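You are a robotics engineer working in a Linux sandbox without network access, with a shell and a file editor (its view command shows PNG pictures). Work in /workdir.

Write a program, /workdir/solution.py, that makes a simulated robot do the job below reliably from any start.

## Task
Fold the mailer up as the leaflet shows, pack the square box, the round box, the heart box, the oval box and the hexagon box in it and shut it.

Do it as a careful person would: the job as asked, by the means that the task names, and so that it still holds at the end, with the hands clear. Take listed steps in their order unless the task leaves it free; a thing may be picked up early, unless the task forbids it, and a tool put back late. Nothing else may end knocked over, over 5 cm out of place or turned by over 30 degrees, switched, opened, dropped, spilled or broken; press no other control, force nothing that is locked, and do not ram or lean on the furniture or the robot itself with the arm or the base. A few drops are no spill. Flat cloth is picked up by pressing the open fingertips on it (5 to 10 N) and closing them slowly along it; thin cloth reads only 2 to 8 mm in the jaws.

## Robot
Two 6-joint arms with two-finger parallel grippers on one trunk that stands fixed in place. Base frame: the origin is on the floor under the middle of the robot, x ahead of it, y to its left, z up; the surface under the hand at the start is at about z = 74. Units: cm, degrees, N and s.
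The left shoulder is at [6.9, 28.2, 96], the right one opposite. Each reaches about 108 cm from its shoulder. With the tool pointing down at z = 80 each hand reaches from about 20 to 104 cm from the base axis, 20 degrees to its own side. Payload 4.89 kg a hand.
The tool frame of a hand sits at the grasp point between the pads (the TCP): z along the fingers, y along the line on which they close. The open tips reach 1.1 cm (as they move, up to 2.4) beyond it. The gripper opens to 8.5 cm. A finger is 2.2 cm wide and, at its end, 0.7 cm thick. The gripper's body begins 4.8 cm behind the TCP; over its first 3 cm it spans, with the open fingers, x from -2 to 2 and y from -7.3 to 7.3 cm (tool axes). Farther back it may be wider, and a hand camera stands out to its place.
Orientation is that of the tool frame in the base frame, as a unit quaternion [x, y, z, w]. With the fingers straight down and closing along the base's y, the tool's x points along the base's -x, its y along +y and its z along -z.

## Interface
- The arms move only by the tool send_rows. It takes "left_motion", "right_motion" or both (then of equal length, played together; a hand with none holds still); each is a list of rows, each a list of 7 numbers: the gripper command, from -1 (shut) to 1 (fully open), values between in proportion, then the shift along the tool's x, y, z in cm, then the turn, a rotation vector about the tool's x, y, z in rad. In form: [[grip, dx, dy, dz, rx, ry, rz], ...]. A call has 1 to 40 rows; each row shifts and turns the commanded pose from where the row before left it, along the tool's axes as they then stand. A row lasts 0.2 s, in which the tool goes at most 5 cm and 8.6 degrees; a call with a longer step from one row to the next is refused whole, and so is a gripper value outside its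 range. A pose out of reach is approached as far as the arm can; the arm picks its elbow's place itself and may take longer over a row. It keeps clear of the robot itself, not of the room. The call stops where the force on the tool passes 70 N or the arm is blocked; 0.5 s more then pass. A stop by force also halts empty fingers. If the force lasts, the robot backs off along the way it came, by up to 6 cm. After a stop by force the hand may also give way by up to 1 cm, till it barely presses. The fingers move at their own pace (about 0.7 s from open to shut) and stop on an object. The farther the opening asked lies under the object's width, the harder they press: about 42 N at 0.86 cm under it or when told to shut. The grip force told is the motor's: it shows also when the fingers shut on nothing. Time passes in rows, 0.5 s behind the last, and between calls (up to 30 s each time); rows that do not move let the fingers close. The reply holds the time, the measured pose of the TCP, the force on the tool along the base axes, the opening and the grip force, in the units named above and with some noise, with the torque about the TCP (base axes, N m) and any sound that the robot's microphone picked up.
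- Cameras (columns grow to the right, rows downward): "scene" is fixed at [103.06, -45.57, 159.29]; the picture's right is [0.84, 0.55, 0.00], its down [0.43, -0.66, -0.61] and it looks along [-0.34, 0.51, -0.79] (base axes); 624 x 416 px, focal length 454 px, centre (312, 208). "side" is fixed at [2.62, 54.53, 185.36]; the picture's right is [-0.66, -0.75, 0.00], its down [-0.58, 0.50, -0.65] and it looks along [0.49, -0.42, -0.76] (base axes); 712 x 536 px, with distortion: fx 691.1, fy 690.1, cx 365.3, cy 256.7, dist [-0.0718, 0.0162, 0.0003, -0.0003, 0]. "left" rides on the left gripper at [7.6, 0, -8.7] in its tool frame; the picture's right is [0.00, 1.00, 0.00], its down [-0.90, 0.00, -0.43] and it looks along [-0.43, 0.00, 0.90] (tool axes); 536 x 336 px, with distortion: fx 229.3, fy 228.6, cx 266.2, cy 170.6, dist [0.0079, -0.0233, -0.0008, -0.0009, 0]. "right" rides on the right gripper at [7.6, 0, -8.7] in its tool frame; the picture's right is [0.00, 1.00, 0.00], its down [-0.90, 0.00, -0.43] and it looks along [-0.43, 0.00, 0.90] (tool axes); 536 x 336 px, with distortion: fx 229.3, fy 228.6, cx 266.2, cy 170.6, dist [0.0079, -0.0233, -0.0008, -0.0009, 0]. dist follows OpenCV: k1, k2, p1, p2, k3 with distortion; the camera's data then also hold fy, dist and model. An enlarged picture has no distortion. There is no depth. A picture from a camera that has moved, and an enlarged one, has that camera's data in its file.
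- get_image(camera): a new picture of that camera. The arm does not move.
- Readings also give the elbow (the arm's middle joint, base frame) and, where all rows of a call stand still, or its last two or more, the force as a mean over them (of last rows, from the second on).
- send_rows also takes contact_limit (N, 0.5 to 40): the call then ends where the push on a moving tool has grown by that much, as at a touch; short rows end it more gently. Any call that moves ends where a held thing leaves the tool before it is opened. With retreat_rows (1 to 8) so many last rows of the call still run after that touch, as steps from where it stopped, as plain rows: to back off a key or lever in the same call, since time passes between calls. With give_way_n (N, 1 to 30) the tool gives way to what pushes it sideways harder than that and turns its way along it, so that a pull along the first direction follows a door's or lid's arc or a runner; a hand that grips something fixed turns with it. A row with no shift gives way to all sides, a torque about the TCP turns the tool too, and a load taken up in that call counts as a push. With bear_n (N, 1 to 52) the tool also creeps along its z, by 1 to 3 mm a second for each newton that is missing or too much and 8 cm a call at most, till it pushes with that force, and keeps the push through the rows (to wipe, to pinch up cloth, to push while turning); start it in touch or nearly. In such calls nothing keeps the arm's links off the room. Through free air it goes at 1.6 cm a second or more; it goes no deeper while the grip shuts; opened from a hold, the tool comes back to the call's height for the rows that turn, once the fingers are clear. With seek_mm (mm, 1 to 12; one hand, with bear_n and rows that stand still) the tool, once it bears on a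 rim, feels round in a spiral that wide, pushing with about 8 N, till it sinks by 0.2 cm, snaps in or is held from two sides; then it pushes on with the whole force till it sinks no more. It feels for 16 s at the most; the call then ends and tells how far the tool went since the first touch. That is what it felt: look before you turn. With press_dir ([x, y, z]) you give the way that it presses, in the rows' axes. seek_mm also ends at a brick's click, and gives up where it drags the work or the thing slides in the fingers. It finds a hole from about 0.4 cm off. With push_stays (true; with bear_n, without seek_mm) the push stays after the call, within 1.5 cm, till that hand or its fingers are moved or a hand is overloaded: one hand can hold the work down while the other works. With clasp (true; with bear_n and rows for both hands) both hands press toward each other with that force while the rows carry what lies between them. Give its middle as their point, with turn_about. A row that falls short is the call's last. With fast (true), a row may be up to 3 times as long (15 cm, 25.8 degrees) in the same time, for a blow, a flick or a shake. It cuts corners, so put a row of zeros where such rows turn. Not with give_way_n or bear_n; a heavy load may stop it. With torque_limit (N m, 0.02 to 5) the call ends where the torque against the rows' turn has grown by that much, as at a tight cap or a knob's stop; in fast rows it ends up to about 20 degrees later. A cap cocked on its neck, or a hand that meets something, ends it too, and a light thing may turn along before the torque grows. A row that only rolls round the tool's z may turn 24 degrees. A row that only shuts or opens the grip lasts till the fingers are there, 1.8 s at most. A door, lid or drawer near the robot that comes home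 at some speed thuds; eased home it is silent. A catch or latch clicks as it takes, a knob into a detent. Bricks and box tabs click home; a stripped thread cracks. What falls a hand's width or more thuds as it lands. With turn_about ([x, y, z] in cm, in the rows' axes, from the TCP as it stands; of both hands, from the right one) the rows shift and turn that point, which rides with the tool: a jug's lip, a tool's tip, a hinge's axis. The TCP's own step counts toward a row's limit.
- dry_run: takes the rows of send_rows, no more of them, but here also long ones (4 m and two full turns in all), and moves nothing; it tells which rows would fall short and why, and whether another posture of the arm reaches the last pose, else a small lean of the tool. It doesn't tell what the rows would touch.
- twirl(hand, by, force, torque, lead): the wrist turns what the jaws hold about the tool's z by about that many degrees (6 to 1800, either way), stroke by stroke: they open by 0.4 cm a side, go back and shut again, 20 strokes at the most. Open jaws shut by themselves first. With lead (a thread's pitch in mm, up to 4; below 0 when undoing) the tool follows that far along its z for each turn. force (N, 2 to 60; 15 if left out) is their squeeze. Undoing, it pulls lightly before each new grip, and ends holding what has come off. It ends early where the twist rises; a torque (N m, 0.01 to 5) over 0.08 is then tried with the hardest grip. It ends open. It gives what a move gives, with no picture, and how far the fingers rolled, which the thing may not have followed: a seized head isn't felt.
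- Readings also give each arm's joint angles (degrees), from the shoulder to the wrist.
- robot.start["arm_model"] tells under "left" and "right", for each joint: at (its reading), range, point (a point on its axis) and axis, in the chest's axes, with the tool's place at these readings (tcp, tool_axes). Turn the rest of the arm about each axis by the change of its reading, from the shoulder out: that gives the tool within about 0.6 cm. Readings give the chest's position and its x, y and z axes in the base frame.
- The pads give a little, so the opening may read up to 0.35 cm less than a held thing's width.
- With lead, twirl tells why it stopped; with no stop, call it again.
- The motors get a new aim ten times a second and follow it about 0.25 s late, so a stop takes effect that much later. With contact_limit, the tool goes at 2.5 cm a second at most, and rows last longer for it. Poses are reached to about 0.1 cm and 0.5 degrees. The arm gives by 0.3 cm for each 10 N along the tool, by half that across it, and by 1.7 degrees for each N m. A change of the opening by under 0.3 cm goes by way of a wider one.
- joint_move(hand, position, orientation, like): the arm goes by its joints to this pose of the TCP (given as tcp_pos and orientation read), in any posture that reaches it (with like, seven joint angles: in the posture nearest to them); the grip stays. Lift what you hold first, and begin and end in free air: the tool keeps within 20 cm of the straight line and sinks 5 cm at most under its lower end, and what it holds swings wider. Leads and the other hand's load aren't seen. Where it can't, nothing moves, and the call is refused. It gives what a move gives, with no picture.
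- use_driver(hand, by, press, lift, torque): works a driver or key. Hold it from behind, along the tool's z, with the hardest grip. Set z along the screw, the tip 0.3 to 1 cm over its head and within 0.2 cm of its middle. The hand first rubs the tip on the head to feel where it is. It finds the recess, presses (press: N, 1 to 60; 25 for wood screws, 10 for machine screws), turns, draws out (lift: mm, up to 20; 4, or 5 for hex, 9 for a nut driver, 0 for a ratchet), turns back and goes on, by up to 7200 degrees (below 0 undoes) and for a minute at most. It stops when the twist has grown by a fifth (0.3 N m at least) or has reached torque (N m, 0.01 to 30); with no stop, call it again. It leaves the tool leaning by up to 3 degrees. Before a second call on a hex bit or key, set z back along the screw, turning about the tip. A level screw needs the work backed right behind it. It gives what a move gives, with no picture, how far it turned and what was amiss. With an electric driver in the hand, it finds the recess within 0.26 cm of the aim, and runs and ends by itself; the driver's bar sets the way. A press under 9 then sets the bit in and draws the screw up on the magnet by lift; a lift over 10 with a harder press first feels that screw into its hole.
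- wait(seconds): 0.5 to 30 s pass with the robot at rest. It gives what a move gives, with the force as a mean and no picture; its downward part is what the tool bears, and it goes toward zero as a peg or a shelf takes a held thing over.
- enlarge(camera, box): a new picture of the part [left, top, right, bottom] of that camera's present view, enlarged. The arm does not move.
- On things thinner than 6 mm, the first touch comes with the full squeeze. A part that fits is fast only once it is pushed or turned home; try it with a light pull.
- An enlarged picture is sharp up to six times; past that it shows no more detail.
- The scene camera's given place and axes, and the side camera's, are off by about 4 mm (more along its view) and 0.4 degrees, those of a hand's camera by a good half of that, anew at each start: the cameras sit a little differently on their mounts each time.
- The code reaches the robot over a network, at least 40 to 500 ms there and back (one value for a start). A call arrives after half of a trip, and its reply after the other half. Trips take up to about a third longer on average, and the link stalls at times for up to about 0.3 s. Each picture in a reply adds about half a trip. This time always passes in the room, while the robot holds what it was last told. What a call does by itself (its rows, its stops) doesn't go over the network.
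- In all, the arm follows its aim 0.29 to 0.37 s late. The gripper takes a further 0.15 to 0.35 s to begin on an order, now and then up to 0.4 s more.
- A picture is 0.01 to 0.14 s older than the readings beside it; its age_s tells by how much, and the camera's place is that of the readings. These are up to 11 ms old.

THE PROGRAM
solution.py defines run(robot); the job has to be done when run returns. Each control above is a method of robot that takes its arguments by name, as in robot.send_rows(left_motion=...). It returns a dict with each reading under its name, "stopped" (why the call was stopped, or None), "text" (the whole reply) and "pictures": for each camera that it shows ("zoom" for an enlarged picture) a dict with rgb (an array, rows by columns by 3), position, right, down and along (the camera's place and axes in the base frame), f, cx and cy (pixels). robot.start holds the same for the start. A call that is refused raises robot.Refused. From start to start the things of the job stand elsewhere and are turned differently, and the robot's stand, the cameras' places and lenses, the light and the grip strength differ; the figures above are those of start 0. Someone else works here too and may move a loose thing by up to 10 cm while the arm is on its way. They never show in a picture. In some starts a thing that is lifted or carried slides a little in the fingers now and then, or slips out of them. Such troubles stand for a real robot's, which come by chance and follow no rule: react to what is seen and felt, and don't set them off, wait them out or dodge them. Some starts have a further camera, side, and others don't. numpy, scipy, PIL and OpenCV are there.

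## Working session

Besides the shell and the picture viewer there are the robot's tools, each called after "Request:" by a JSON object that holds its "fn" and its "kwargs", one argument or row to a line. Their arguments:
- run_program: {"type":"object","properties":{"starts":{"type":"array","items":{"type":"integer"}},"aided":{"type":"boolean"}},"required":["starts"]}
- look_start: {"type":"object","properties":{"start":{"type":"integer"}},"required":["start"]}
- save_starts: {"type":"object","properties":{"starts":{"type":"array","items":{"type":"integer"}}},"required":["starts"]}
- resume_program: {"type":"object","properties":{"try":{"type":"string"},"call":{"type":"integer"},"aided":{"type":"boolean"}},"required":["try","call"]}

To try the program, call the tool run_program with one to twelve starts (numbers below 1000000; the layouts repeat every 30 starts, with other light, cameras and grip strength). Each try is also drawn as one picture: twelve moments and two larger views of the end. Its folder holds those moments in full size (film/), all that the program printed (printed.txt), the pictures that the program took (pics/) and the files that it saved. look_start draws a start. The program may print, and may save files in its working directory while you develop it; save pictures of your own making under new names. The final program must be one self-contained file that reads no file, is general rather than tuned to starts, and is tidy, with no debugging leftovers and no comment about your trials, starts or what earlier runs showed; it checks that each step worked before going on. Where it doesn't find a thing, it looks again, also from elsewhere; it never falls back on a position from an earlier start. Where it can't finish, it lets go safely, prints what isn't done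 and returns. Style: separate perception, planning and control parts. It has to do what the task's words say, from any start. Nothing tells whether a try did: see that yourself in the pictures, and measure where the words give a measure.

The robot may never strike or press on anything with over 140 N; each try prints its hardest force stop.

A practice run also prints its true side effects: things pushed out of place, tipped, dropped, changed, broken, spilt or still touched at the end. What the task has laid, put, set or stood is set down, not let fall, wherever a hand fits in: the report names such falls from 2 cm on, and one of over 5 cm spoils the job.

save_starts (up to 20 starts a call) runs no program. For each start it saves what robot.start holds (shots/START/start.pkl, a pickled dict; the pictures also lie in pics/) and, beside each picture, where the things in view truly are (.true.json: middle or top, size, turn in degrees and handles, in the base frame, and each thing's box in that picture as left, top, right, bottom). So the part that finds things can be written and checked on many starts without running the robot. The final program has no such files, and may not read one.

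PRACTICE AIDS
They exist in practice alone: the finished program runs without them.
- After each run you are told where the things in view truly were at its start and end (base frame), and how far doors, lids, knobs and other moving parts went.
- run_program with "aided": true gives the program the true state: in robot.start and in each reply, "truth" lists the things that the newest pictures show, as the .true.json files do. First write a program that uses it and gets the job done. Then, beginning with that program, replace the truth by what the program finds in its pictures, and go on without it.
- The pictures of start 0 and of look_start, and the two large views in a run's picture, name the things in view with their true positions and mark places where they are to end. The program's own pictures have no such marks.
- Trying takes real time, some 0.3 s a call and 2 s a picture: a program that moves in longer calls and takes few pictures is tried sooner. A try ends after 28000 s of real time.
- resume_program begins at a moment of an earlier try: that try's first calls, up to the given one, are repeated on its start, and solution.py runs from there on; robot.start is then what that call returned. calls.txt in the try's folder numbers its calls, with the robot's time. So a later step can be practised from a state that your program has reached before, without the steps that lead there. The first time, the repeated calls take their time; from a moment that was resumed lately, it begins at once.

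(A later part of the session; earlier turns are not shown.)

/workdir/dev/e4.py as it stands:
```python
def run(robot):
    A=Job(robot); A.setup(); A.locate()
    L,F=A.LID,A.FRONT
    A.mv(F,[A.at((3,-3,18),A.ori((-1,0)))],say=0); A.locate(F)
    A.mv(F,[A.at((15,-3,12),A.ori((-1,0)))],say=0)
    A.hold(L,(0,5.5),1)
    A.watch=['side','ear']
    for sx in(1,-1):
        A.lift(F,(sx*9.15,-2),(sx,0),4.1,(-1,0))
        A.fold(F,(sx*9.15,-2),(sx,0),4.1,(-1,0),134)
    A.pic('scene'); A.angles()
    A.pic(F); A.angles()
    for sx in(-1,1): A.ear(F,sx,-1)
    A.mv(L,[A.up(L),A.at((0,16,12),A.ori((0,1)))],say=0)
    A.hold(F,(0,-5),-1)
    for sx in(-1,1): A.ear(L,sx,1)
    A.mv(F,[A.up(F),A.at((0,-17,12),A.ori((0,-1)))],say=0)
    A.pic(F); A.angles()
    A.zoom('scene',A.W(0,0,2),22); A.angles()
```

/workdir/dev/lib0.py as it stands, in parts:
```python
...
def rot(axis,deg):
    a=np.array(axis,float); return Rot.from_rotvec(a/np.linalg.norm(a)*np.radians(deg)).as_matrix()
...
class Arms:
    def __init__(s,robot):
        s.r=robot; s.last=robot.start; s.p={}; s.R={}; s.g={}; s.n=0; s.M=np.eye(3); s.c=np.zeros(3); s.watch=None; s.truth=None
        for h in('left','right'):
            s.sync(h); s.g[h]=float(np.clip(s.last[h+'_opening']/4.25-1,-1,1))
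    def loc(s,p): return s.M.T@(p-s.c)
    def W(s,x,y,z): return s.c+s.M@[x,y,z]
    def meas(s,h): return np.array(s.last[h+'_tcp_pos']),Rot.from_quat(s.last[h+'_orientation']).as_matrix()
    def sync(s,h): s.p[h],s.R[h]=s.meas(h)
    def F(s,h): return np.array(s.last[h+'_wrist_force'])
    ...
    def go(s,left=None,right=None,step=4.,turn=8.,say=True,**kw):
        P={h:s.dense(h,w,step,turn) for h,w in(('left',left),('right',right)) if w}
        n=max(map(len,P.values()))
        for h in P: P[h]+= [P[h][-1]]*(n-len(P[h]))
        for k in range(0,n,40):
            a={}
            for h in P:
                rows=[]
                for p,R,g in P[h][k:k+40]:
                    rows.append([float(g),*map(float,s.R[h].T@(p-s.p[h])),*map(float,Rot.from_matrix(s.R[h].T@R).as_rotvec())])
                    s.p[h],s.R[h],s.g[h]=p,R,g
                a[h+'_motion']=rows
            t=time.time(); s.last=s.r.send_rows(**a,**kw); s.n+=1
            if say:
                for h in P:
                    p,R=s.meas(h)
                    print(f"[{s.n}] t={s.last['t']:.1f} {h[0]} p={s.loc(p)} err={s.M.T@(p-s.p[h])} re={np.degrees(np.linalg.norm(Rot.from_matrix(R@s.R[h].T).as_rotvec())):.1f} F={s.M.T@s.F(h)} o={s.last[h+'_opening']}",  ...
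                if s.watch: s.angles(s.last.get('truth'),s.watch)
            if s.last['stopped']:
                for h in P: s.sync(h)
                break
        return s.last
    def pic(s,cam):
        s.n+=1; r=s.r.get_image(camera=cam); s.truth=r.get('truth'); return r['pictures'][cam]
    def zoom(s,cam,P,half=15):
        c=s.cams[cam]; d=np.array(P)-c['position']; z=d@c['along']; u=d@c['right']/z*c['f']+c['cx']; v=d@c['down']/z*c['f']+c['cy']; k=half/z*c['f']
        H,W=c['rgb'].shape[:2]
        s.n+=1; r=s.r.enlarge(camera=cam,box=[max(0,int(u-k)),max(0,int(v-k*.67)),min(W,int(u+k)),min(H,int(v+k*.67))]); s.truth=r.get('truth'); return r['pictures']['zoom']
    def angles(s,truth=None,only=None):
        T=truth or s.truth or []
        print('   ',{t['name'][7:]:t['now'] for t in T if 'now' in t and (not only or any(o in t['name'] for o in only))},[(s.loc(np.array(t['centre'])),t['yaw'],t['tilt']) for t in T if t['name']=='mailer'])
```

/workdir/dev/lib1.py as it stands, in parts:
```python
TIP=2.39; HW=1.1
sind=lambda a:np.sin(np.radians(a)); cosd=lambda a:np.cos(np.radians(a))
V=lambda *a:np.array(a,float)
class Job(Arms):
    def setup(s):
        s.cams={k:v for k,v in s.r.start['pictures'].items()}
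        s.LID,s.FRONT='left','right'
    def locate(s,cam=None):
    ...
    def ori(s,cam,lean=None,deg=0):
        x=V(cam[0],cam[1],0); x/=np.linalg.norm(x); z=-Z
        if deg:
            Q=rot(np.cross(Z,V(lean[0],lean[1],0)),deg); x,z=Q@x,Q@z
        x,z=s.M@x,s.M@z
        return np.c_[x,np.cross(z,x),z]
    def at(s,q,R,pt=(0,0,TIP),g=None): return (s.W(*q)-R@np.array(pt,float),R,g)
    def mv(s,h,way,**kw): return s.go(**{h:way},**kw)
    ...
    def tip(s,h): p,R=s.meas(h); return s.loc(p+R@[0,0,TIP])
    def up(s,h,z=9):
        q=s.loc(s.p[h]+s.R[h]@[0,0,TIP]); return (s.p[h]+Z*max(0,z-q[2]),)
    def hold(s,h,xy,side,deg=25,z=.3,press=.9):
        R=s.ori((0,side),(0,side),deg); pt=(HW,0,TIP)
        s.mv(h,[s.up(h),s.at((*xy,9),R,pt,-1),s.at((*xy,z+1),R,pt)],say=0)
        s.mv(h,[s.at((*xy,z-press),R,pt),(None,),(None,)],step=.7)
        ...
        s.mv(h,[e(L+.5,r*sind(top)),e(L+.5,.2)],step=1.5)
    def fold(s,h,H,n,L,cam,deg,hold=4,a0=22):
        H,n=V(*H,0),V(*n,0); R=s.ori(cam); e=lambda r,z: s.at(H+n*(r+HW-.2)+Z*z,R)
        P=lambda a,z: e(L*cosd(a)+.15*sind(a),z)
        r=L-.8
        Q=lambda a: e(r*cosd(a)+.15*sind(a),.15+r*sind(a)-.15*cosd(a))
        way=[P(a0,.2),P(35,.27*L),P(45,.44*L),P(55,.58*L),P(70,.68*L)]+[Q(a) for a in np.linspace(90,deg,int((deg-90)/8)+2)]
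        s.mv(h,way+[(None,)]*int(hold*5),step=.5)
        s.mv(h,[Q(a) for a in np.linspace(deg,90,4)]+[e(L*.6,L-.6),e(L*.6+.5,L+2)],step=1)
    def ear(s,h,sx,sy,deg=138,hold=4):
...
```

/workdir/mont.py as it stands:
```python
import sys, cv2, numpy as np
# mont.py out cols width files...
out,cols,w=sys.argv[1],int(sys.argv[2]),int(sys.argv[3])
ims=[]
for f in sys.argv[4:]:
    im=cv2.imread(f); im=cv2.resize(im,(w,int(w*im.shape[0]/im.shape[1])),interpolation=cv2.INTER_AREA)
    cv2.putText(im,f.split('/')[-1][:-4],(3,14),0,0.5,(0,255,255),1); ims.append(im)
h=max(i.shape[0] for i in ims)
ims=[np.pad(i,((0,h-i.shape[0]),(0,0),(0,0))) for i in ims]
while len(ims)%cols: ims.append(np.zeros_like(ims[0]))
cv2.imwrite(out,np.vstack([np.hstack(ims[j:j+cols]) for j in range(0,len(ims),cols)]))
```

View /workdir/pics/m.png

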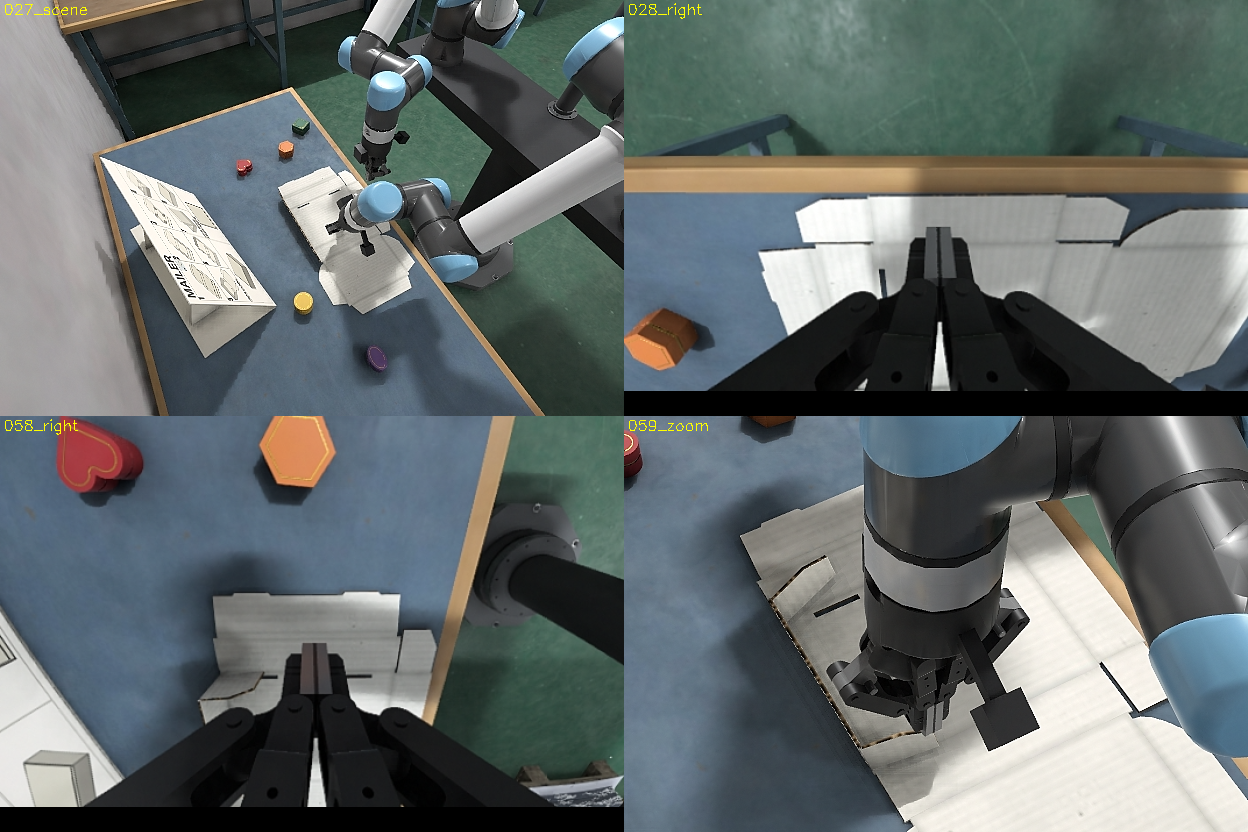

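```bash
cd /workdir; python3 - <<'E'
s=open('dev/lib1.py').read()
a=s.index('    def hold('); b=s.index('    def fold(')
s=s[:a]+'''    def hold(s,h,xy,side,deg=25,z=.3,force=40):
        R=s.ori((0,side),(0,side),deg); pt=(HW,0,TIP)
        s.mv(h,[s.up(h),s.at((*xy,9),R,pt,-1),s.at((*xy,z+1),R,pt)],say=0)
        s.mv(h,[s.at((*xy,z-force/50),R,pt),(None,),(None,)],step=.7,say=0)
        for i in range(4):
            e=s.F(h)-force*Z
            if abs(e[2])<force*.15 and np.hypot(*e[:2])<4: break
            s.mv(h,[(s.p[h]+e/[50,50,33],),(None,),(None,)],say=0)
        print('hold',i,s.M.T@s.F(h),s.tip(h))
    def lift(s,h,H,n,L,cam,top=38,pre=13):
        H,n=V(*H,0),V(*n,0); R=s.ori(cam); e=lambda r,z: s.at(H+n*(r+HW)+Z*z,R)
        s.mv(h,[s.up(h),e(L+.9,9)[:2]+(-1,),e(L+.9,1)],say=0)
        s.mv(h,[e(L+.7,-.05),e(L+.2,-.05),e(L-.3,-.05),(None,),(None,)],step=.5)
        r=L-.3
        for i in range(3):
            f=s.F(h)@s.M@n
            if abs(f-pre)<3: break
            r+=np.clip((f-pre)/38,-.3,.3); s.mv(h,[e(r,-.05),(None,),(None,)])
        s.mv(h,[e(r*cosd(a),.0+r*sind(a)) for a in np.linspace(0,top,8)]+[(None,)]*6,step=.4)
        s.mv(h,[e(L+.5,r*sind(top)),e(L+.5,.2)],step=1.5)
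'''+s[b:]
s=s.replace("        s.mv(h,[Q(a) for a in np.linspace(deg,90,4)]+[e(L*.6,L-.6),e(L*.6+.5,L+2)],step=1)","        s.mv(h,[Q(a) for a in np.linspace(deg,90,4)]+[e(L*.6,L-.6),e(L*.6+.5,L+2)],step=1.5)")
s=s.replace("s.mv(h,way+[(None,)]*int(hold*5),step=.5)","s.mv(h,way,step=.5,say=0); s.mv(h,[(None,)]*int(hold*5-3))")
open('dev/lib1.py','w').write(s)
s=open('dev/lib0.py').read()
s=s.replace("[(s.loc(np.array(t['centre'])),t['yaw'],t['tilt']) for t in T if t['name']=='mailer'])","*[f\"{s.loc(np.array(t['centre']))} {t['yaw']} {t['tilt']}\" for t in T if t['name']=='mailer'])")
s=s.replace("{t['name'][7:]:t['now'] for t in T if 'now' in t and (not only or any(o in t['name'] for o in only))}","' '.join(sorted(''.join(w[0] for w in t['name'].split()[1:])+'='+str(t['now']) for t in T if 'now' in t and (not only or any(o in t['name'] for o in only))))")
open('dev/lib0.py','w').write(s)
s=open('dev/e4.py').read()
s=s.replace("(0,5.5),1)","(0,4.5),1)").replace("A.lift(F,(sx*9.15,-2)","A.lift(F,(sx*9.15,1.5)").replace("A.hold(F,(0,-5),-1)","A.hold(F,(0,-5),-1,force=20)").replace("    A.pic('scene'); A.angles()\n    A.pic(F); A.angles()\n","")
s=s.replace("    A.pic(F); A.angles()\n    A.zoom('scene',A.W(0,0,2),22); A.angles()","    A.mv(F,[A.at((0,-12,20),A.ori((0,-1),(0,-1),20),g=1)],say=0); A.pic(F); A.angles()")
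open('dev/e4.py','w').write(s)
E
cat dev/lib0.py dev/lib1.py dev/e4.py > solution.py
```

```text
(no output)
```

Request:
{"fn": "run_program", "kwargs": {
  "starts": [5],
  "aided": true
}}

```text
start 5: the program ran to its end; ended at 144 s after 55 calls; force stops 0; side effects: none; picture: runs/011_start5/film.png
truly, at the start (base frame, cm): mailer middle [73.7, -2.5, 74.1], turned 0.0 degrees; square box middle [66.2, -36.5, 75.5], turned -59.0 degrees; mailer inside top [73.7, -2.3, 74.3], turned 0.0 degrees; round box middle [92.2, 17.1, 75.5], turned 73.0 degrees; heart box middle [89.2, -29.6, 75.3], turned 21.0 degrees; oval box middle [83.8, 35.6, 75.4], turned -90.0 degrees; hexagon box middle [74.8, -29.4, 75.5], turned 115.0 degrees; mailer left lid wing middle [63.5, 15.7, 74.1], turned to 0.0 degrees (shut 90.0, open 0.0); mailer lid flap middle [73.7, 23.7, 74.1], turned to 0.0 degrees (shut 90.0, open 0.0); mailer lid middle [73.7, 15.5, 74.1], turned to 0.0 degrees (shut 90.0, open 0.0); mailer left back ear middle [62.5, 6.7, 74.1], turned to 0.0 degrees (shut 90.0, open 0.0); mailer inner wall middle [73.7, -16.4, 74.1], turned to 0.0 degrees (shut 90.0, open 0.0); mailer wall top middle [73.7, -14.1, 74.1], turned to -0.0 degrees (shut 90.0, open 0.0); mailer back wall middle [73.7, 6.8, 74.1], turned to -0.0 degrees (shut 90.0, open 0.0); mailer front wall middle [73.7, -11.7, 74.1], turned to -0.0 degrees (shut 90.0, open 0.0); mailer left front ear middle [62.5, -11.8, 74.1], turned to -0.0 degrees (shut 90.0, open 0.0)
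truly, at the end (base frame, cm): mailer middle [73.6, -2.4, 74.1], turned 0.0 degrees; square box middle [66.2, -36.5, 75.5], turned -59.0 degrees; mailer inside top [73.6, -2.2, 74.3], turned 0.0 degrees; round box middle [92.2, 17.1, 75.5], turned 73.0 degrees; heart box middle [89.2, -29.6, 75.3], turned 21.0 degrees; oval box middle [83.8, 35.6, 75.4], turned -90.0 degrees; hexagon box middle [74.8, -29.4, 75.5], turned 115.0 degrees; mailer right back ear middle [84.8, 6.7, 74.2], turned to 0.3 degrees (shut 90.0, open 0.0); mailer back wall middle [73.6, 6.8, 74.2], turned to 0.0 degrees (shut 90.0, open 0.0); mailer right lid wing middle [83.8, 15.8, 74.2], turned to 0.0 degrees (shut 90.0, open 0.0); mailer right side middle [84.8, -2.4, 74.2], turned to 0.2 degrees (shut 90.0, open 0.0); mailer lid middle [73.6, 15.5, 74.2], turned to -0.0 degrees (shut 90.0, open 0.0); mailer lid flap middle [73.6, 23.8, 74.2], turned to -0.0 degrees (shut 90.0, open 0.0); mailer left back ear middle [62.4, 6.8, 74.2], turned to 0.3 degrees (shut 90.0, open 0.0); mailer right front ear middle [84.8, -11.8, 74.2], turned to -0.0 degrees (shut 90.0, open 0.0); mailer left lid wing middle [63.4, 15.8, 74.2], turned to -0.0 degrees (shut 90.0, open 0.0)
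truly, parts that move: mailer left lid wing turns from 90 (shut) to 0 (open) degrees: 0 at the start, 0 to 0 on the way, -0 at the end; mailer lid flap turns from 90 (shut) to 0 (open) degrees: 0 at the start, 0 to 0 on the way, -0 at the end; mailer lid turns from 90 (shut) to 0 (open) degrees: 0 at the start, -0.2 to 0 on the way, -0 at the end; mailer left back ear turns from 90 (shut) to 0 (open) degrees: 0 at the start, 0 to 0.3 on the way, 0.3 at the end; mailer inner wall turns from 90 (shut) to 0 (open) degrees: 0 at the start, 0 to 0 on the way, 0 at the end; mailer wall top turns from 90 (shut) to 0 (open) degrees: -0 at the start, -0 to -0 on the way, 0 at the end; mailer back wall turns from 90 (shut) to 0 (open) degrees: -0 at the start, -0 to 0.2 on the way, 0 at the end; mailer front wall turns from 90 (shut) to 0 (open) degrees: -0 at the start, -0 to 0.1 on the way, 0.1 at the end
s=0.2 rbe=0.2 rs=0.2 [0.  0.  0.1] 0.0 0
[22] t=52.0 r p=[-14.06  -0.07  11.08] err=[-0.31 -1.57  8.74] re=0.5 F=[ 0.  -0.4  0.8] o=0.02 
    lbe=0.2 lfe=-0.0 ls=0.2 rbe=0.2 rs=0.2 [0.  0.  0.1] 0.0 0
[23] t=53.4 r p=[-13.79  -0.04  11.15] err=[-0.34 -1.54  8.81] re=0.5 F=[ 0.  -0.5  0.6] o=0.02 
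    lbe=0.2 lfe=-0.0 ls=0.2 rbe=0.2 rs=0.2 [0.  0.  0.1] 0.0 0
[24] t=54.8 r p=[-13.46  -0.08  11.17] err=[-0.31 -1.58  8.83] re=0.5 F=[-0.2  0.   0.4] o=0.02 
    lbe=0.2 lfe=-0.0 ls=0.2 rbe=0.2 rs=0.2 [0.  0.  0.1] 0.0 0
[25] t=58.4 r p=[-12.84  -0.14  12.87] err=[-0.3  -1.64  8.69] re=0.5 F=[-0.3 -0.2  0.5] o=0.02 
    lbe=0.2 lfe=-0.0 ls=0.2 rbe=0.2 rs=0.2 [0.  0.  0.1] 0.0 0
[26] t=60.0 r p=[-15.21  -0.1   11.39] err=[-0.36 -1.6   8.8 ] re=0.5 F=[-0.6 -0.2  0.6] o=0.02 
    lbe=0.2 lfe=-0.0 ls=0.2 rbe=0.2 rs=0.2 [0.  0.  0.1] 0.0 0
[28] t=70.5 r p=[-8.22 -3.61 13.9 ] err=[-0.35 -1.61  8.88] re=0.5 F=[-0.3  0.1 -0.4] o=0.02 
    lbe=0.2 lfe=-0.0 ls=0.2 rbe=0.2 rs=0.2 [0.  0.  0.1] 0.0 0
[29] t=72.8 r p=[-13.48  -3.66  17.31] err=[-0.47 -1.66  8.82] re=0.5 F=[ 0.   0.6 -0.2] o=0.02 
    lbe=0.2 ls=0.2 rbe=0.2 rs=0.2 [0.  0.  0.1] 0.0 0
[31] t=84.7 r p=[-6.51 -6.95 12.83] err=[-0.35 -1.65  8.84] re=0.6 F=[ 0.4 -0.3  0.5] o=0.02 
    lbe=0.2 lfe=-0.0 ls=0.2 rbe=0.2 rs=0.2 [0.  0.  0.1] 0.0 0
[33] t=87.7 r p=[ -7.69 -11.37  20.19] err=[-0.43 -1.72  8.8 ] re=0.7 F=[0.1 0.  0.1] o=0.02 
    lbe=0.2 ls=0.2 rbe=0.2 rs=0.2 [0.1 0.  0.1] 0.0 0
[35] t=98.1 r p=[ 5.83 -6.95 12.95] err=[-0.33 -1.65  8.96] re=0.5 F=[ 0.1  0.4 -0.5] o=0.02 
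    lbe=0.2 ls=0.2 rbe=0.2 rfe=-0.0 rs=0.2 [0.1 0.  0.1] 0.0 0
[37] t=101.3 r p=[  6.9  -11.43  20.67] err=[-0.36 -1.78  9.28] re=0.5 F=[-0.1  0.4  0.2] o=0.02 
    lbe=0.3 ls=0.2 rbe=0.3 rs=0.2 [0.1 0.  0.1] 0.0 0
hold 3 [ 0.7 -0.3  0.2] [-0.31 -5.69  6.87]
[46] t=124.1 l p=[-6.19  5.34  3.94] err=[-0.03  0.04 -0.05] re=0.2 F=[-0.9 -0.4 -0.2] o=0.0 
    lbe=0.3 lfe=-0.0 ls=0.2 [-0.1  0.1  0.1] 0.0 0
[48] t=127.1 l p=[-7.33  9.58 11.29] err=[-0.07 -0.07 -0.1 ] re=0.2 F=[-0.1  0.1  0.1] o=0.0 
    lbe=0.3 lfe=-0.0 ls=0.2 rfe=-0.0 [-0.1  0.1  0.1] 0.0 0
[50] t=137.5 l p=[6.12 5.28 3.82] err=[-0.04 -0.02 -0.17] re=0.2 F=[-1.3  0.1 -0.6] o=0.0 
    lfe=-0.0 rbe=0.3 rs=0.2 [-0.1  0.1  0.1] 0.0 0
[52] t=140.6 l p=[ 7.35  9.66 11.35] err=[ 0.09  0.01 -0.04] re=0.2 F=[ 0.  -0.5  0.2] o=0.0 
    lfe=-0.0 rbe=0.3 rfe=-0.0 rs=0.2 [-0.1  0.1  0.1] 0.0 0
    bw=0.0 l=-0.0 lbe=0.3 lf=-0.0 llw=-0.0 rbe=0.3 rfe=-0.0 rlw=0.0 rs=0.2 [-0.1  0.1  0.1] 0.0 0
```

```bash
cd /workdir; head -c 1500 runs/011_start5/printed.txt; python3 mont.py pics/m.png 2 624 $(ls runs/011_start5/pics/*.png | tail -2)
```

```text
located [73.7 -2.5 74. ] 0.0
located [73.7 -2.5 74. ] 0.0
hold 3 [-1.3 -0.2 39.1] [-0.13  3.52  0.68]
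[11] t=23.1 r p=[13.74 -0.01 11.28] err=[-0.31 -1.51  8.94] re=0.6 F=[-0.3 -0.3  0. ] o=0.02 
    lbe=0.2 ls=0.2 rbe=0.2 rfe=-0.0 rs=0.1 [0.  0.  0.1] 0.0 0
[12] t=24.4 r p=[13.37 -0.11 11.27] err=[-0.38 -1.61  8.93] re=0.6 F=[ 0.   0.1 -0.1] o=0.02 
    lbe=0.2 ls=0.2 rbe=0.2 rfe=-0.0 rs=0.1 [0.  0.  0.1] 0.0 0
[13] t=25.9 r p=[13.07 -0.1  11.21] err=[-0.38 -1.6   8.87] re=0.6 F=[-0.5  0.8 -0.4] o=0.02 
    lbe=0.2 ls=0.2 rbe=0.2 rfe=-0.0 rs=0.1 [0.  0.  0.1] 0.0 0
[14] t=27.3 r p=[12.71 -0.06 11.33] err=[-0.44 -1.56  8.99] re=0.6 F=[0.4 0.  0.3] o=0.02 
    lbe=0.2 ls=0.2 rbe=0.2 rfe=-0.0 rs=0.2 [0.  0.  0.1] 0.0 0
[15] t=30.9 r p=[12.2  -0.08 13.12] err=[-0.34 -1.58  8.94] re=0.6 F=[-0.2 -0.2 -0.3] o=0.02 
    lbe=0.2 ls=0.2 rbe=0.2 rfe=-0.0 rs=0.2 [0.  0.  0.1] 0.0 0
[16] t=32.5 r p=[14.6  -0.03 11.58] err=[-0.25 -1.53  8.99] re=0.6 F=[ 0.6 -0.3  0.4] o=0.02 
    lbe=0.2 ls=0.2 rbe=0.2 rfe=-0.0 rs=0.2 [0.  0.  0.1] 0.0 0
[18] t=43.0 r p=[ 7.52 -3.56 13.96] err=[-0.35 -1.56  8.94] re=0.6 F=[ 0.6 -0.7 -0.5] o=0.02 
    lbe=0.2 ls=0.2 rbe=0.2 rfe=-0.0 rs=0.2 [0.  0.  0.1] 0.0 0
[19] t=45.4 r p=[12.54 -3.73 17.52] err=[-0.47 -1.73  9.03] re=0.6 F=[ 0.6  0.5 -0.1] o=0.02 
    lbe=0.2 ls=0.2 rbe=0.2 rs=0.2 [0.  0.  0.1] 0.0 0
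[21] t=50.6 r p=[-14.4   -0.04  11.  ] err=[-0.35 -1.54  8.66] re=0.5 F=[-0.2  0.2 -0.5] o=0.02 
    lbe=0.2 lfe=-0.0 ls=0.2 rbe=0.2 rs=0.2 [0.  0.  0.1] 
```

View /workdir/pics/m.png

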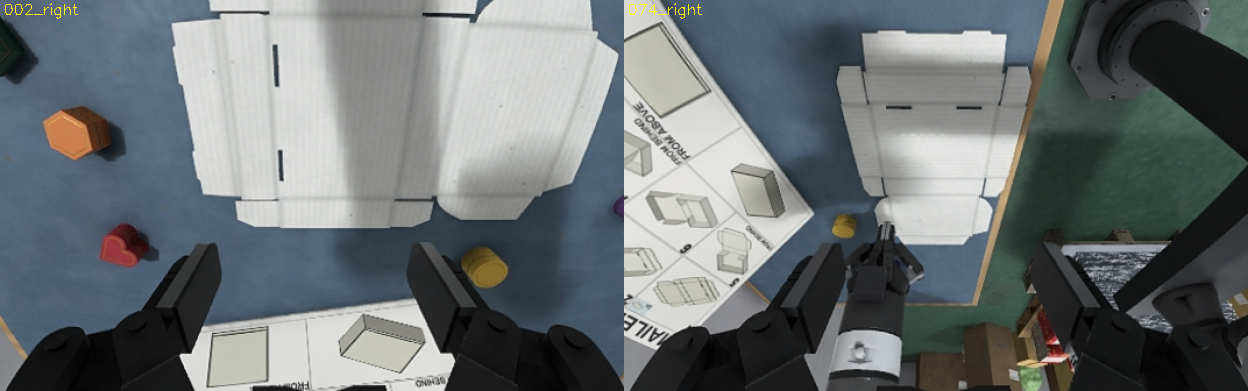

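```bash
cd /workdir; head -12 runs/011_start5/calls.txt; python3 - <<'E'
s=open('dev/lib0.py').read()
a=s.index("            if s.last['stopped']:")
s=s[:a]+'''            msg=[l[:300] for l in s.last['text'].split('\\n') if not l.startswith(('left_','right_','t:','chest','left joints allow','right joints allow'))]
            if msg and not say: print(f'[{s.n}]',msg)
            for h in P:
                e=np.linalg.norm(s.meas(h)[0]-s.p[h])
                if e>.55+np.linalg.norm(s.F(h))/16 and not s.last['stopped']:
                    print('SHORT',h,s.loc(s.meas(h)[0]),s.loc(s.p[h]))
                    if s.strict: raise RuntimeError('short')
                    s.sync(h)
'''+s[a:]
s=s.replace("s.watch=None;","s.watch=None; s.strict=True;")
s=s.replace("    def pic(",'''    def dry(s,h,way):
        rows=[]; p,R=s.p[h],s.R[h]
        for w in way:
            rows.append([-1.,*map(float,R.T@(w[0]-p)),*map(float,Rot.from_matrix(R.T@w[1]).as_rotvec())]); p,R=w[0],w[1]
        s.n+=1; r=s.r.dry_run(**{h+'_motion':rows}); return r
    def pic(''')
open('dev/lib0.py','w').write(s)
E
cat > dev/e5.py <<'E'
def run(robot):
    A=Job(robot); A.setup(); A.c=V(73.7,-2.5,74)
    L,F=A.LID,A.FRONT
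    print(A.tip(L),A.tip(F))
    R=A.ori((-1,0))
    for y in (1.5,0,-1,-2):
        r=A.dry(F,[A.at((15.2,y,9),R),A.at((15.2,y,5),R),A.at((15.2,y,0.5),R),A.at((12,y,2),R),A.at((10,y,2),R),A.at((7.8,y,2.5),R)]); print(y,{k:v for k,v in r.items() if k not in('truth',) and not k.startswith(('left_','right_'))})
    A.strict=False
    A.mv(F,[A.at((15.2,1.5,9),R)]);A.mv(F,[A.at((15.2,1.5,1),R)]);A.pic('scene');A.pic('side')
E
cat dev/lib0.py dev/lib1.py dev/e5.py > solution.py
```

```text
1 3.3 s send_rows
2 3.5 s get_image
3 6.0 s send_rows
4 9.9 s send_rows
5 11.7 s send_rows
6 13.1 s send_rows
7 14.5 s send_rows
8 15.9 s send_rows
9 17.3 s send_rows
10 20.8 s send_rows
11 23.1 s send_rows
12 24.4 s send_rows
```

Request:
{"fn": "resume_program", "kwargs": {
  "try": "011_start5",
  "call": 8,
  "aided": true
}}

```text
start 5: the program ran to its end; ended at 21 s after 8 calls; force stops 0; side effects: mailer is still touched; picture: runs/012_start5/film.png
truly, at the start (base frame, cm): mailer middle [73.7, -2.5, 74.1], turned 0.0 degrees; square box middle [66.2, -36.5, 75.5], turned -59.0 degrees; mailer inside top [73.7, -2.3, 74.3], turned 0.0 degrees; round box middle [92.2, 17.1, 75.5], turned 73.0 degrees; heart box middle [89.2, -29.6, 75.3], turned 21.0 degrees; oval box middle [83.8, 35.6, 75.4], turned -90.0 degrees; hexagon box middle [74.8, -29.4, 75.5], turned 115.0 degrees; mailer left lid wing middle [63.5, 15.7, 74.1], turned to 0.0 degrees (shut 90.0, open 0.0); mailer lid flap middle [73.7, 23.7, 74.1], turned to 0.0 degrees (shut 90.0, open 0.0); mailer lid middle [73.7, 15.5, 74.1], turned to 0.0 degrees (shut 90.0, open 0.0); mailer left back ear middle [62.5, 6.7, 74.1], turned to 0.0 degrees (shut 90.0, open 0.0); mailer inner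 wall middle [73.7, -16.4, 74.1], turned to 0.0 degrees (shut 90.0, open 0.0); mailer wall top middle [73.7, -14.1, 74.1], turned to -0.0 degrees (shut 90.0, open 0.0); mailer back wall middle [73.7, 6.8, 74.1], turned to -0.0 degrees (shut 90.0, open 0.0); mailer front wall middle [73.7, -11.7, 74.1], turned to -0.0 degrees (shut 90.0, open 0.0); mailer left front ear middle [62.5, -11.8, 74.1], turned to -0.0 degrees (shut 90.0, open 0.0)
truly, at the end (base frame, cm): mailer middle [73.7, -2.5, 74.1], turned 0.0 degrees; square box middle [66.2, -36.5, 75.5], turned -59.0 degrees; mailer inside top [73.7, -2.3, 74.3], turned 0.0 degrees; round box middle [92.2, 17.1, 75.5], turned 73.0 degrees; heart box middle [89.2, -29.6, 75.3], turned 21.0 degrees; oval box middle [83.8, 35.6, 75.4], turned -90.0 degrees; hexagon box middle [74.8, -29.4, 75.5], turned 115.0 degrees; mailer right side middle [84.9, -2.5, 74.1], turned to 0.1 degrees (shut 90.0, open 0.0); mailer back wall middle [73.7, 6.7, 74.1], turned to 0.2 degrees (shut 90.0, open 0.0); mailer right back ear middle [84.9, 6.6, 74.1], turned to 0.2 degrees (shut 90.0, open 0.0); mailer right front ear middle [84.9, -11.9, 74.2], turned to -0.0 degrees (shut 90.0, open 0.0); mailer left side middle [62.5, -2.5, 74.1], turned to 0.1 degrees (shut 90.0, open 0.0); mailer left back ear middle [62.6, 6.7, 74.1], turned to 0.2 degrees (shut 90.0, open 0.0); mailer lid middle [73.8, 15.4, 74.2], turned to -0.1 degrees (shut 90.0, open 0.0); mailer front wall middle [73.7, -11.7, 74.2], turned to -0.0 degrees (shut 90.0, open 0.0); mailer wall top middle [73.7, -14.1, 74.2], turned to -0.0 degrees (shut 90.0, open 0.0)
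truly, parts that move: mailer left lid wing turns from 90 (shut) to 0 (open) degrees: 0 at the start, 0 to 0 on the way, 0 at the end; mailer lid flap turns from 90 (shut) to 0 (open) degrees: 0 at the start, 0 to 0 on the way, 0 at the end; mailer lid turns from 90 (shut) to 0 (open) degrees: 0 at the start, -0.1 to 0 on the way, -0.1 at the end; mailer left back ear turns from 90 (shut) to 0 (open) degrees: 0 at the start, 0 to 0.2 on the way, 0.2 at the end; mailer inner wall turns from 90 (shut) to 0 (open) degrees: 0 at the start, 0 to 0 on the way, 0 at the end; mailer wall top turns from 90 (shut) to 0 (open) degrees: -0 at the start, -0 to -0 on the way, -0 at the end; mailer back wall turns from 90 (shut) to 0 (open) degrees: -0 at the start, -0 to 0.2 on the way, 0.2 at the end; mailer front wall turns from 90 (shut) to 0 (open) degrees: -0 at the start, -0 to -0 on the way, -0 at the end
[-0.14  3.5   0.7 ] [14.81 -3.   12.14]
1.5 {'stopped': None, 'text': 'right hand would fall short: row 1, 2 (row 1: joint 3 at its end (1 is at the shoulder); short by 2.5 cm and 0.0 degrees; another posture of the arm reaches the last pose)', 'right hand would fall short': 'row 1, 2 (row 1: joint 3 at its end (1 is at the shoulder); short by 2.5 cm and 0.0 degrees; another posture of the arm reaches the last pose)', 'pictures': {}}
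0 {'stopped': None, 'text': 'every row is in reach', 'every row is in reach': '', 'pictures': {}}
-1 {'stopped': None, 'text': 'every row is in reach', 'every row is in reach': '', 'pictures': {}}
-2 {'stopped': None, 'text': 'every row is in reach', 'every row is in reach': '', 'pictures': {}}
[5] t=18.4 r p=[15.01 -0.68 12.66] err=[-0.19 -2.18  1.27] re=0.3 F=[ 0.9 -0.5 -0.4] o=8.53 ['right hand out of reach, approached as far as the arm can: row 2 (row 2: joint 3 at its end (1 is at the shoulder); short by 2.6 cm and 0.0 degrees)']
SHORT right [15.01 -0.68 12.66] [15.2   1.5  11.39]
[6] t=20.1 r p=[15.12  1.46  3.42] err=[-0.08 -0.04  0.03] re=0.1 F=[ 0.6 -0.4 -0.3] o=8.53
```

```bash
cd /workdir; cat > dev/camu.py <<'E'
import numpy as np, cv2
def project(c,P):
    d=np.asarray(P,float)-np.asarray(c['position']); z=d@np.asarray(c['along']); x=d@np.asarray(c['right'])/z; y=d@np.asarray(c['down'])/z
    k=c.get('dist')
    if k is not None:
        r=x*x+y*y; g=1+k[0]*r+k[1]*r*r+k[4]*r**3
        x,y=x*g+2*k[2]*x*y+k[3]*(r+2*x*x),y*g+k[2]*(r+2*y*y)+2*k[3]*x*y
        x=np.where(r>2.2,1e3,x)
    return np.stack([np.where(z>0,x*c['f']+c['cx'],-1e4),y*c.get('fy',c['f'])+c['cy']],-1)
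E
cat > tmp2.py <<'E'
import sys; sys.path.insert(0,'dev')
from camu import *
import pickle
outs=[]
for i in range(20):
    s=pickle.load(open(f'shots/{i}/start.pkl','rb')); c=s['pictures']['scene']
    S=2.6
    v,u=np.meshgrid(np.arange(60,-60,-1/S),np.arange(135,50,-1/S))
    q=project(c,np.dstack([u,v,np.full(u.shape,74)])).astype('f4')
    o=cv2.remap(c['rgb'][:,:,::-1],q[...,0],q[...,1],cv2.INTER_LINEAR)
    for k in range(60,131,10): cv2.line(o,(0,int((135-k)*S)),(400,int((135-k)*S)),(0,150,150) if k in(60,100) else (60,60,60))
    cv2.line(o,(int(60*S),0),(int(60*S),400),(60,60,60))
    cv2.putText(o,str(i),(2,14),0,.5,(0,255,255)); outs.append(o)
    if i<3: print(s['arm_model']['left']['point'][0], s['arm_model']['left']['range'])
cv2.imwrite('pics/m.png',np.vstack([np.hstack(outs[j:j+4]) for j in range(0,20,4)]))
E
python3 tmp2.py
```

```text
[6.0, 42.0, 0.0] [[-170.0, 170.0], [-95.0, 112.0], [0.0, 0.0], [2.0, 164.0], [-66.0, 273.0], [-170.0, 170.0], [-175.0, 175.0]]
[6.0, 42.0, 0.0] [[-170.0, 170.0], [-95.0, 112.0], [0.0, 0.0], [2.0, 164.0], [-66.0, 273.0], [-170.0, 170.0], [-175.0, 175.0]]
[6.0, 42.0, 0.0] [[-170.0, 170.0], [-95.0, 112.0], [0.0, 0.0], [2.0, 164.0], [-66.0, 273.0], [-170.0, 170.0], [-175.0, 175.0]]
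```

View /workdir/pics/m.png

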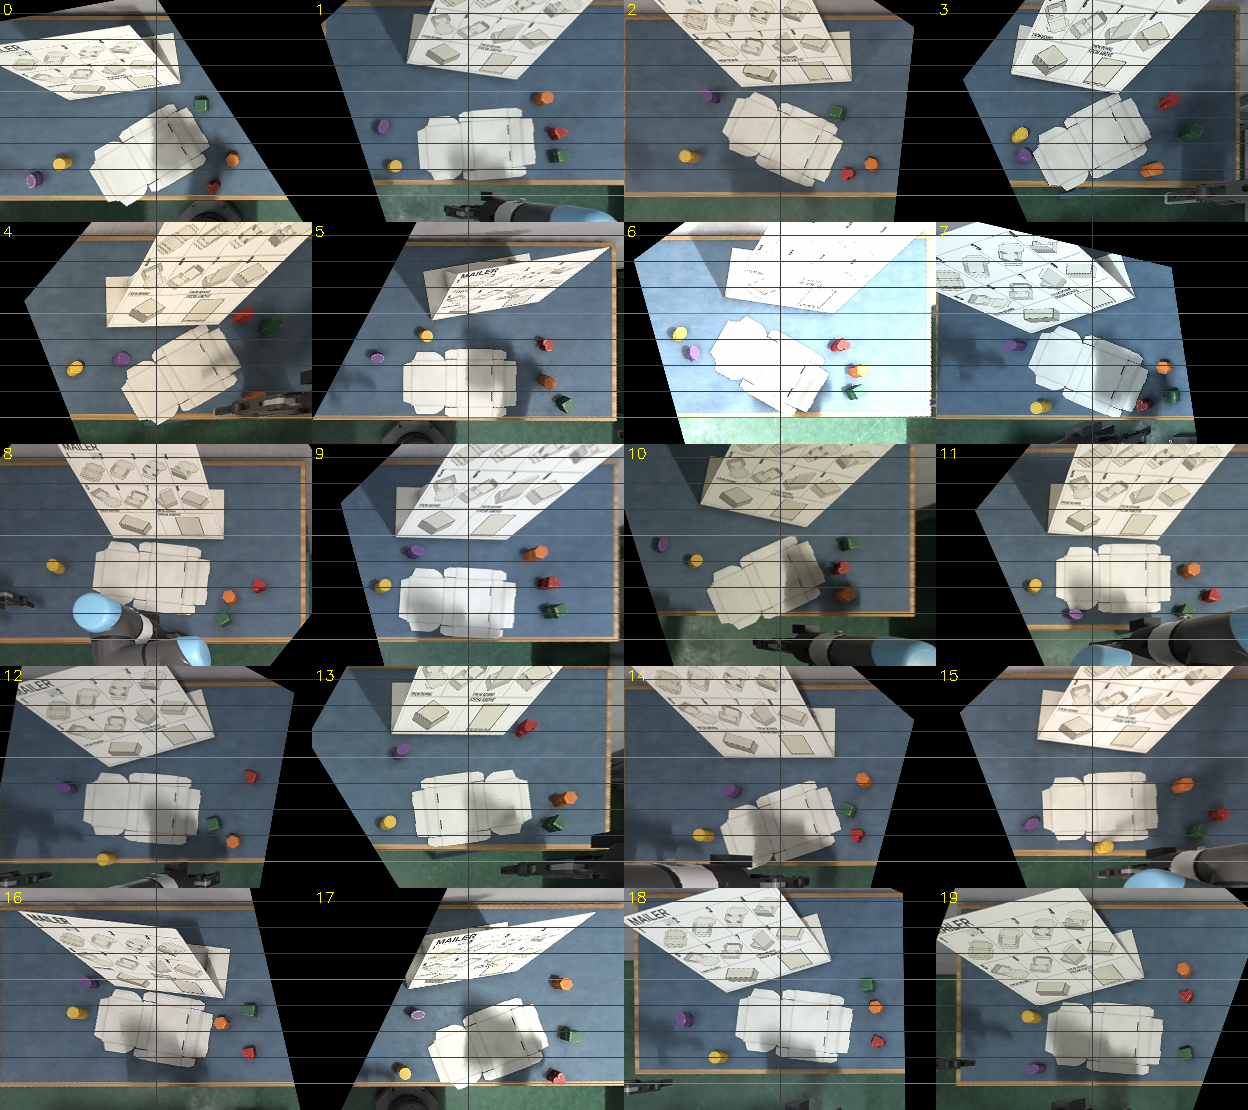

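```bash
cd /workdir; python3 - <<'E'
s=open('dev/lib1.py').read()
a=s.index('    def lift(')
s=s[:a]+'''    def low(s,R,lead=None):
        """tip point: middle of the lowest edge, or low corner on the face that looks along lead (mailer frame)"""
        Q=s.M.T@R; sg=lambda v:0 if abs(v)<.02 else np.sign(v)
        px=-sg(Q[2,0])*HW; py=-sg(Q[2,1])*.75
        if lead is not None: px=np.sign(Q[:,0]@lead)*HW
        return V(px,py,TIP)
    def lift(s,h,H,n,L,R,top=38,pre=13):
        H,n=V(*H,0),V(*n,0); pt=s.low(R,-n); e=lambda r,z: s.at(H+n*r+Z*z,R,pt)
        s.mv(h,[s.up(h),e(L+.9,9)[:2]+(-1,),e(L+.9,1)],say=0)
        s.mv(h,[e(L+.7,-.05),e(L+.2,-.05),e(L-.3,-.05),(None,),(None,)],step=.5)
        r=L-.3
        for i in range(3):
            f=s.F(h)@s.M@n
            if abs(f-pre)<3: break
            r+=np.clip((f-pre)/38,-.3,.3); s.mv(h,[e(r,-.05),(None,),(None,)])
        s.mv(h,[e(r*cosd(a),.0+r*sind(a)) for a in np.linspace(0,top,8)]+[(None,)]*6,step=.4)
        s.mv(h,[e(L+.5,r*sind(top)),e(L+.5,.1)],step=1.5)
    def fold(s,h,H,n,L,R,deg,hold=4,a0=22):
        H,n=V(*H,0),V(*n,0); pt=s.low(R,-n); e=lambda r,z: s.at(H+n*(r-.2)+Z*z,R,pt)
        P=lambda a,z: e(L*cosd(a)+.15*sind(a),z)
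        r=L-.8
        Q=lambda a: e(r*cosd(a)+.15*sind(a),.15+r*sind(a)-.15*cosd(a))
        way=[P(a0,.2),P(35,.27*L),P(45,.44*L),P(55,.58*L),P(70,.68*L)]+[Q(a) for a in np.linspace(90,deg,int((deg-90)/8)+2)]
        s.mv(h,way,step=.6,say=0); s.mv(h,[(None,)]*int(hold*5-3))
        s.mv(h,[Q(a) for a in np.linspace(deg,90,4)]+[e(L*.6,L-.6),e(L*.6+.5,L+2)],step=1.5)
    def ear(s,h,sx,sy,R,deg=140,hold=4):
        H=V(sx*9.65,sy*6.85,0); r=3.7; Q=s.M.T@R
        def e(a,r=r):
            u=V(-sx*sind(a),sy*cosd(a),0); n=V(sx*cosd(a),sy*sind(a),0)
            pt=V(-np.clip(3*n@Q[:,0],-1,1)*HW,-np.clip(3*n@Q[:,1],-1,1)*.85,TIP)
            return s.at(H+u*r+n*.15+Z*1.9,R,pt)
        p=e(0); o=s.M@V(sx*1.5,0,0)
        s.mv(h,[s.up(h),(p[0]+o+Z*7.4,R,-1),(p[0]+o,)],say=0)
        s.mv(h,[e(a) for a in np.linspace(0,deg,15)]+[(None,)]*int(hold*5),step=1)
        s.mv(h,[e(a) for a in np.linspace(deg,65,5)]+[(e(65)[0]+Z*7,)],step=1.5)
    def drag(s,c1,yaw1):
        L,F=s.LID,s.FRONT; c0=s.c.copy(); y0=np.degrees(np.arctan2(s.M[1,0],s.M[0,0]))
        def both(z):
            o={}
            for h,y,sd in((F,-3,-1),(L,19,1)):
                R=s.ori((0,sd),(0,sd),20); o[h]=s.at((0,y,z),R,s.low(R),-1)
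            return o
        s.go(**{h:[both(8)[h],both(1)[h]] for h in(L,F)},say=0)
        s.go(**{h:[both(-.15)[h],(None,),(None,)] for h in(L,F)},step=.6)
        W={L:[],F:[]}
        for t in np.linspace(0,1,16)[1:]:
            s.c=c0+(c1-c0)*t; s.M=rot(Z,y0+(yaw1-y0)*t)
            for h,w in both(-.15).items(): W[h].append(w)
        s.go(**W,step=1.2)
        s.go(**{h:[both(8)[h]] for h in(L,F)})
'''
open('dev/lib1.py','w').write(s)
E
cat > dev/e4.py <<'E'
def run(robot):
    A=Job(robot); A.setup(); A.locate()
    L,F=A.LID,A.FRONT
    A.watch=['side','ear']
    A.drag(V(69,-10,74),0)
    A.go(**{F:[A.at((0,-12,20),A.ori((0,-1),(0,-1),20),g=1)]},say=0); A.locate(F)
    A.hold(L,(0,5.5),1)
    R=A.ori((-1,0),(0,-1),30)
    for sx in(1,-1):
        A.lift(F,(sx*9.15,2),(sx,0),4.1,R)
        A.fold(F,(sx*9.15,0),(sx,0),4.1,R,134)
    for sx in(-1,1): A.ear(F,sx,-1,A.ori((0,-1),(0,-1),15))
    A.mv(L,[A.up(L),A.at((0,16,12),A.ori((0,1)))],say=0)
    A.hold(F,(0,-3),-1,force=20)
    for sx in(-1,1): A.ear(L,sx,1,A.ori((0,1),(0,1),15))
    A.mv(F,[A.up(F),A.at((0,-14,16),A.ori((0,-1),(0,-1),20),g=1)],say=0); A.pic(F); A.angles()
E
cat dev/lib0.py dev/lib1.py dev/e4.py > solution.py
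```

```text
(no output)
```

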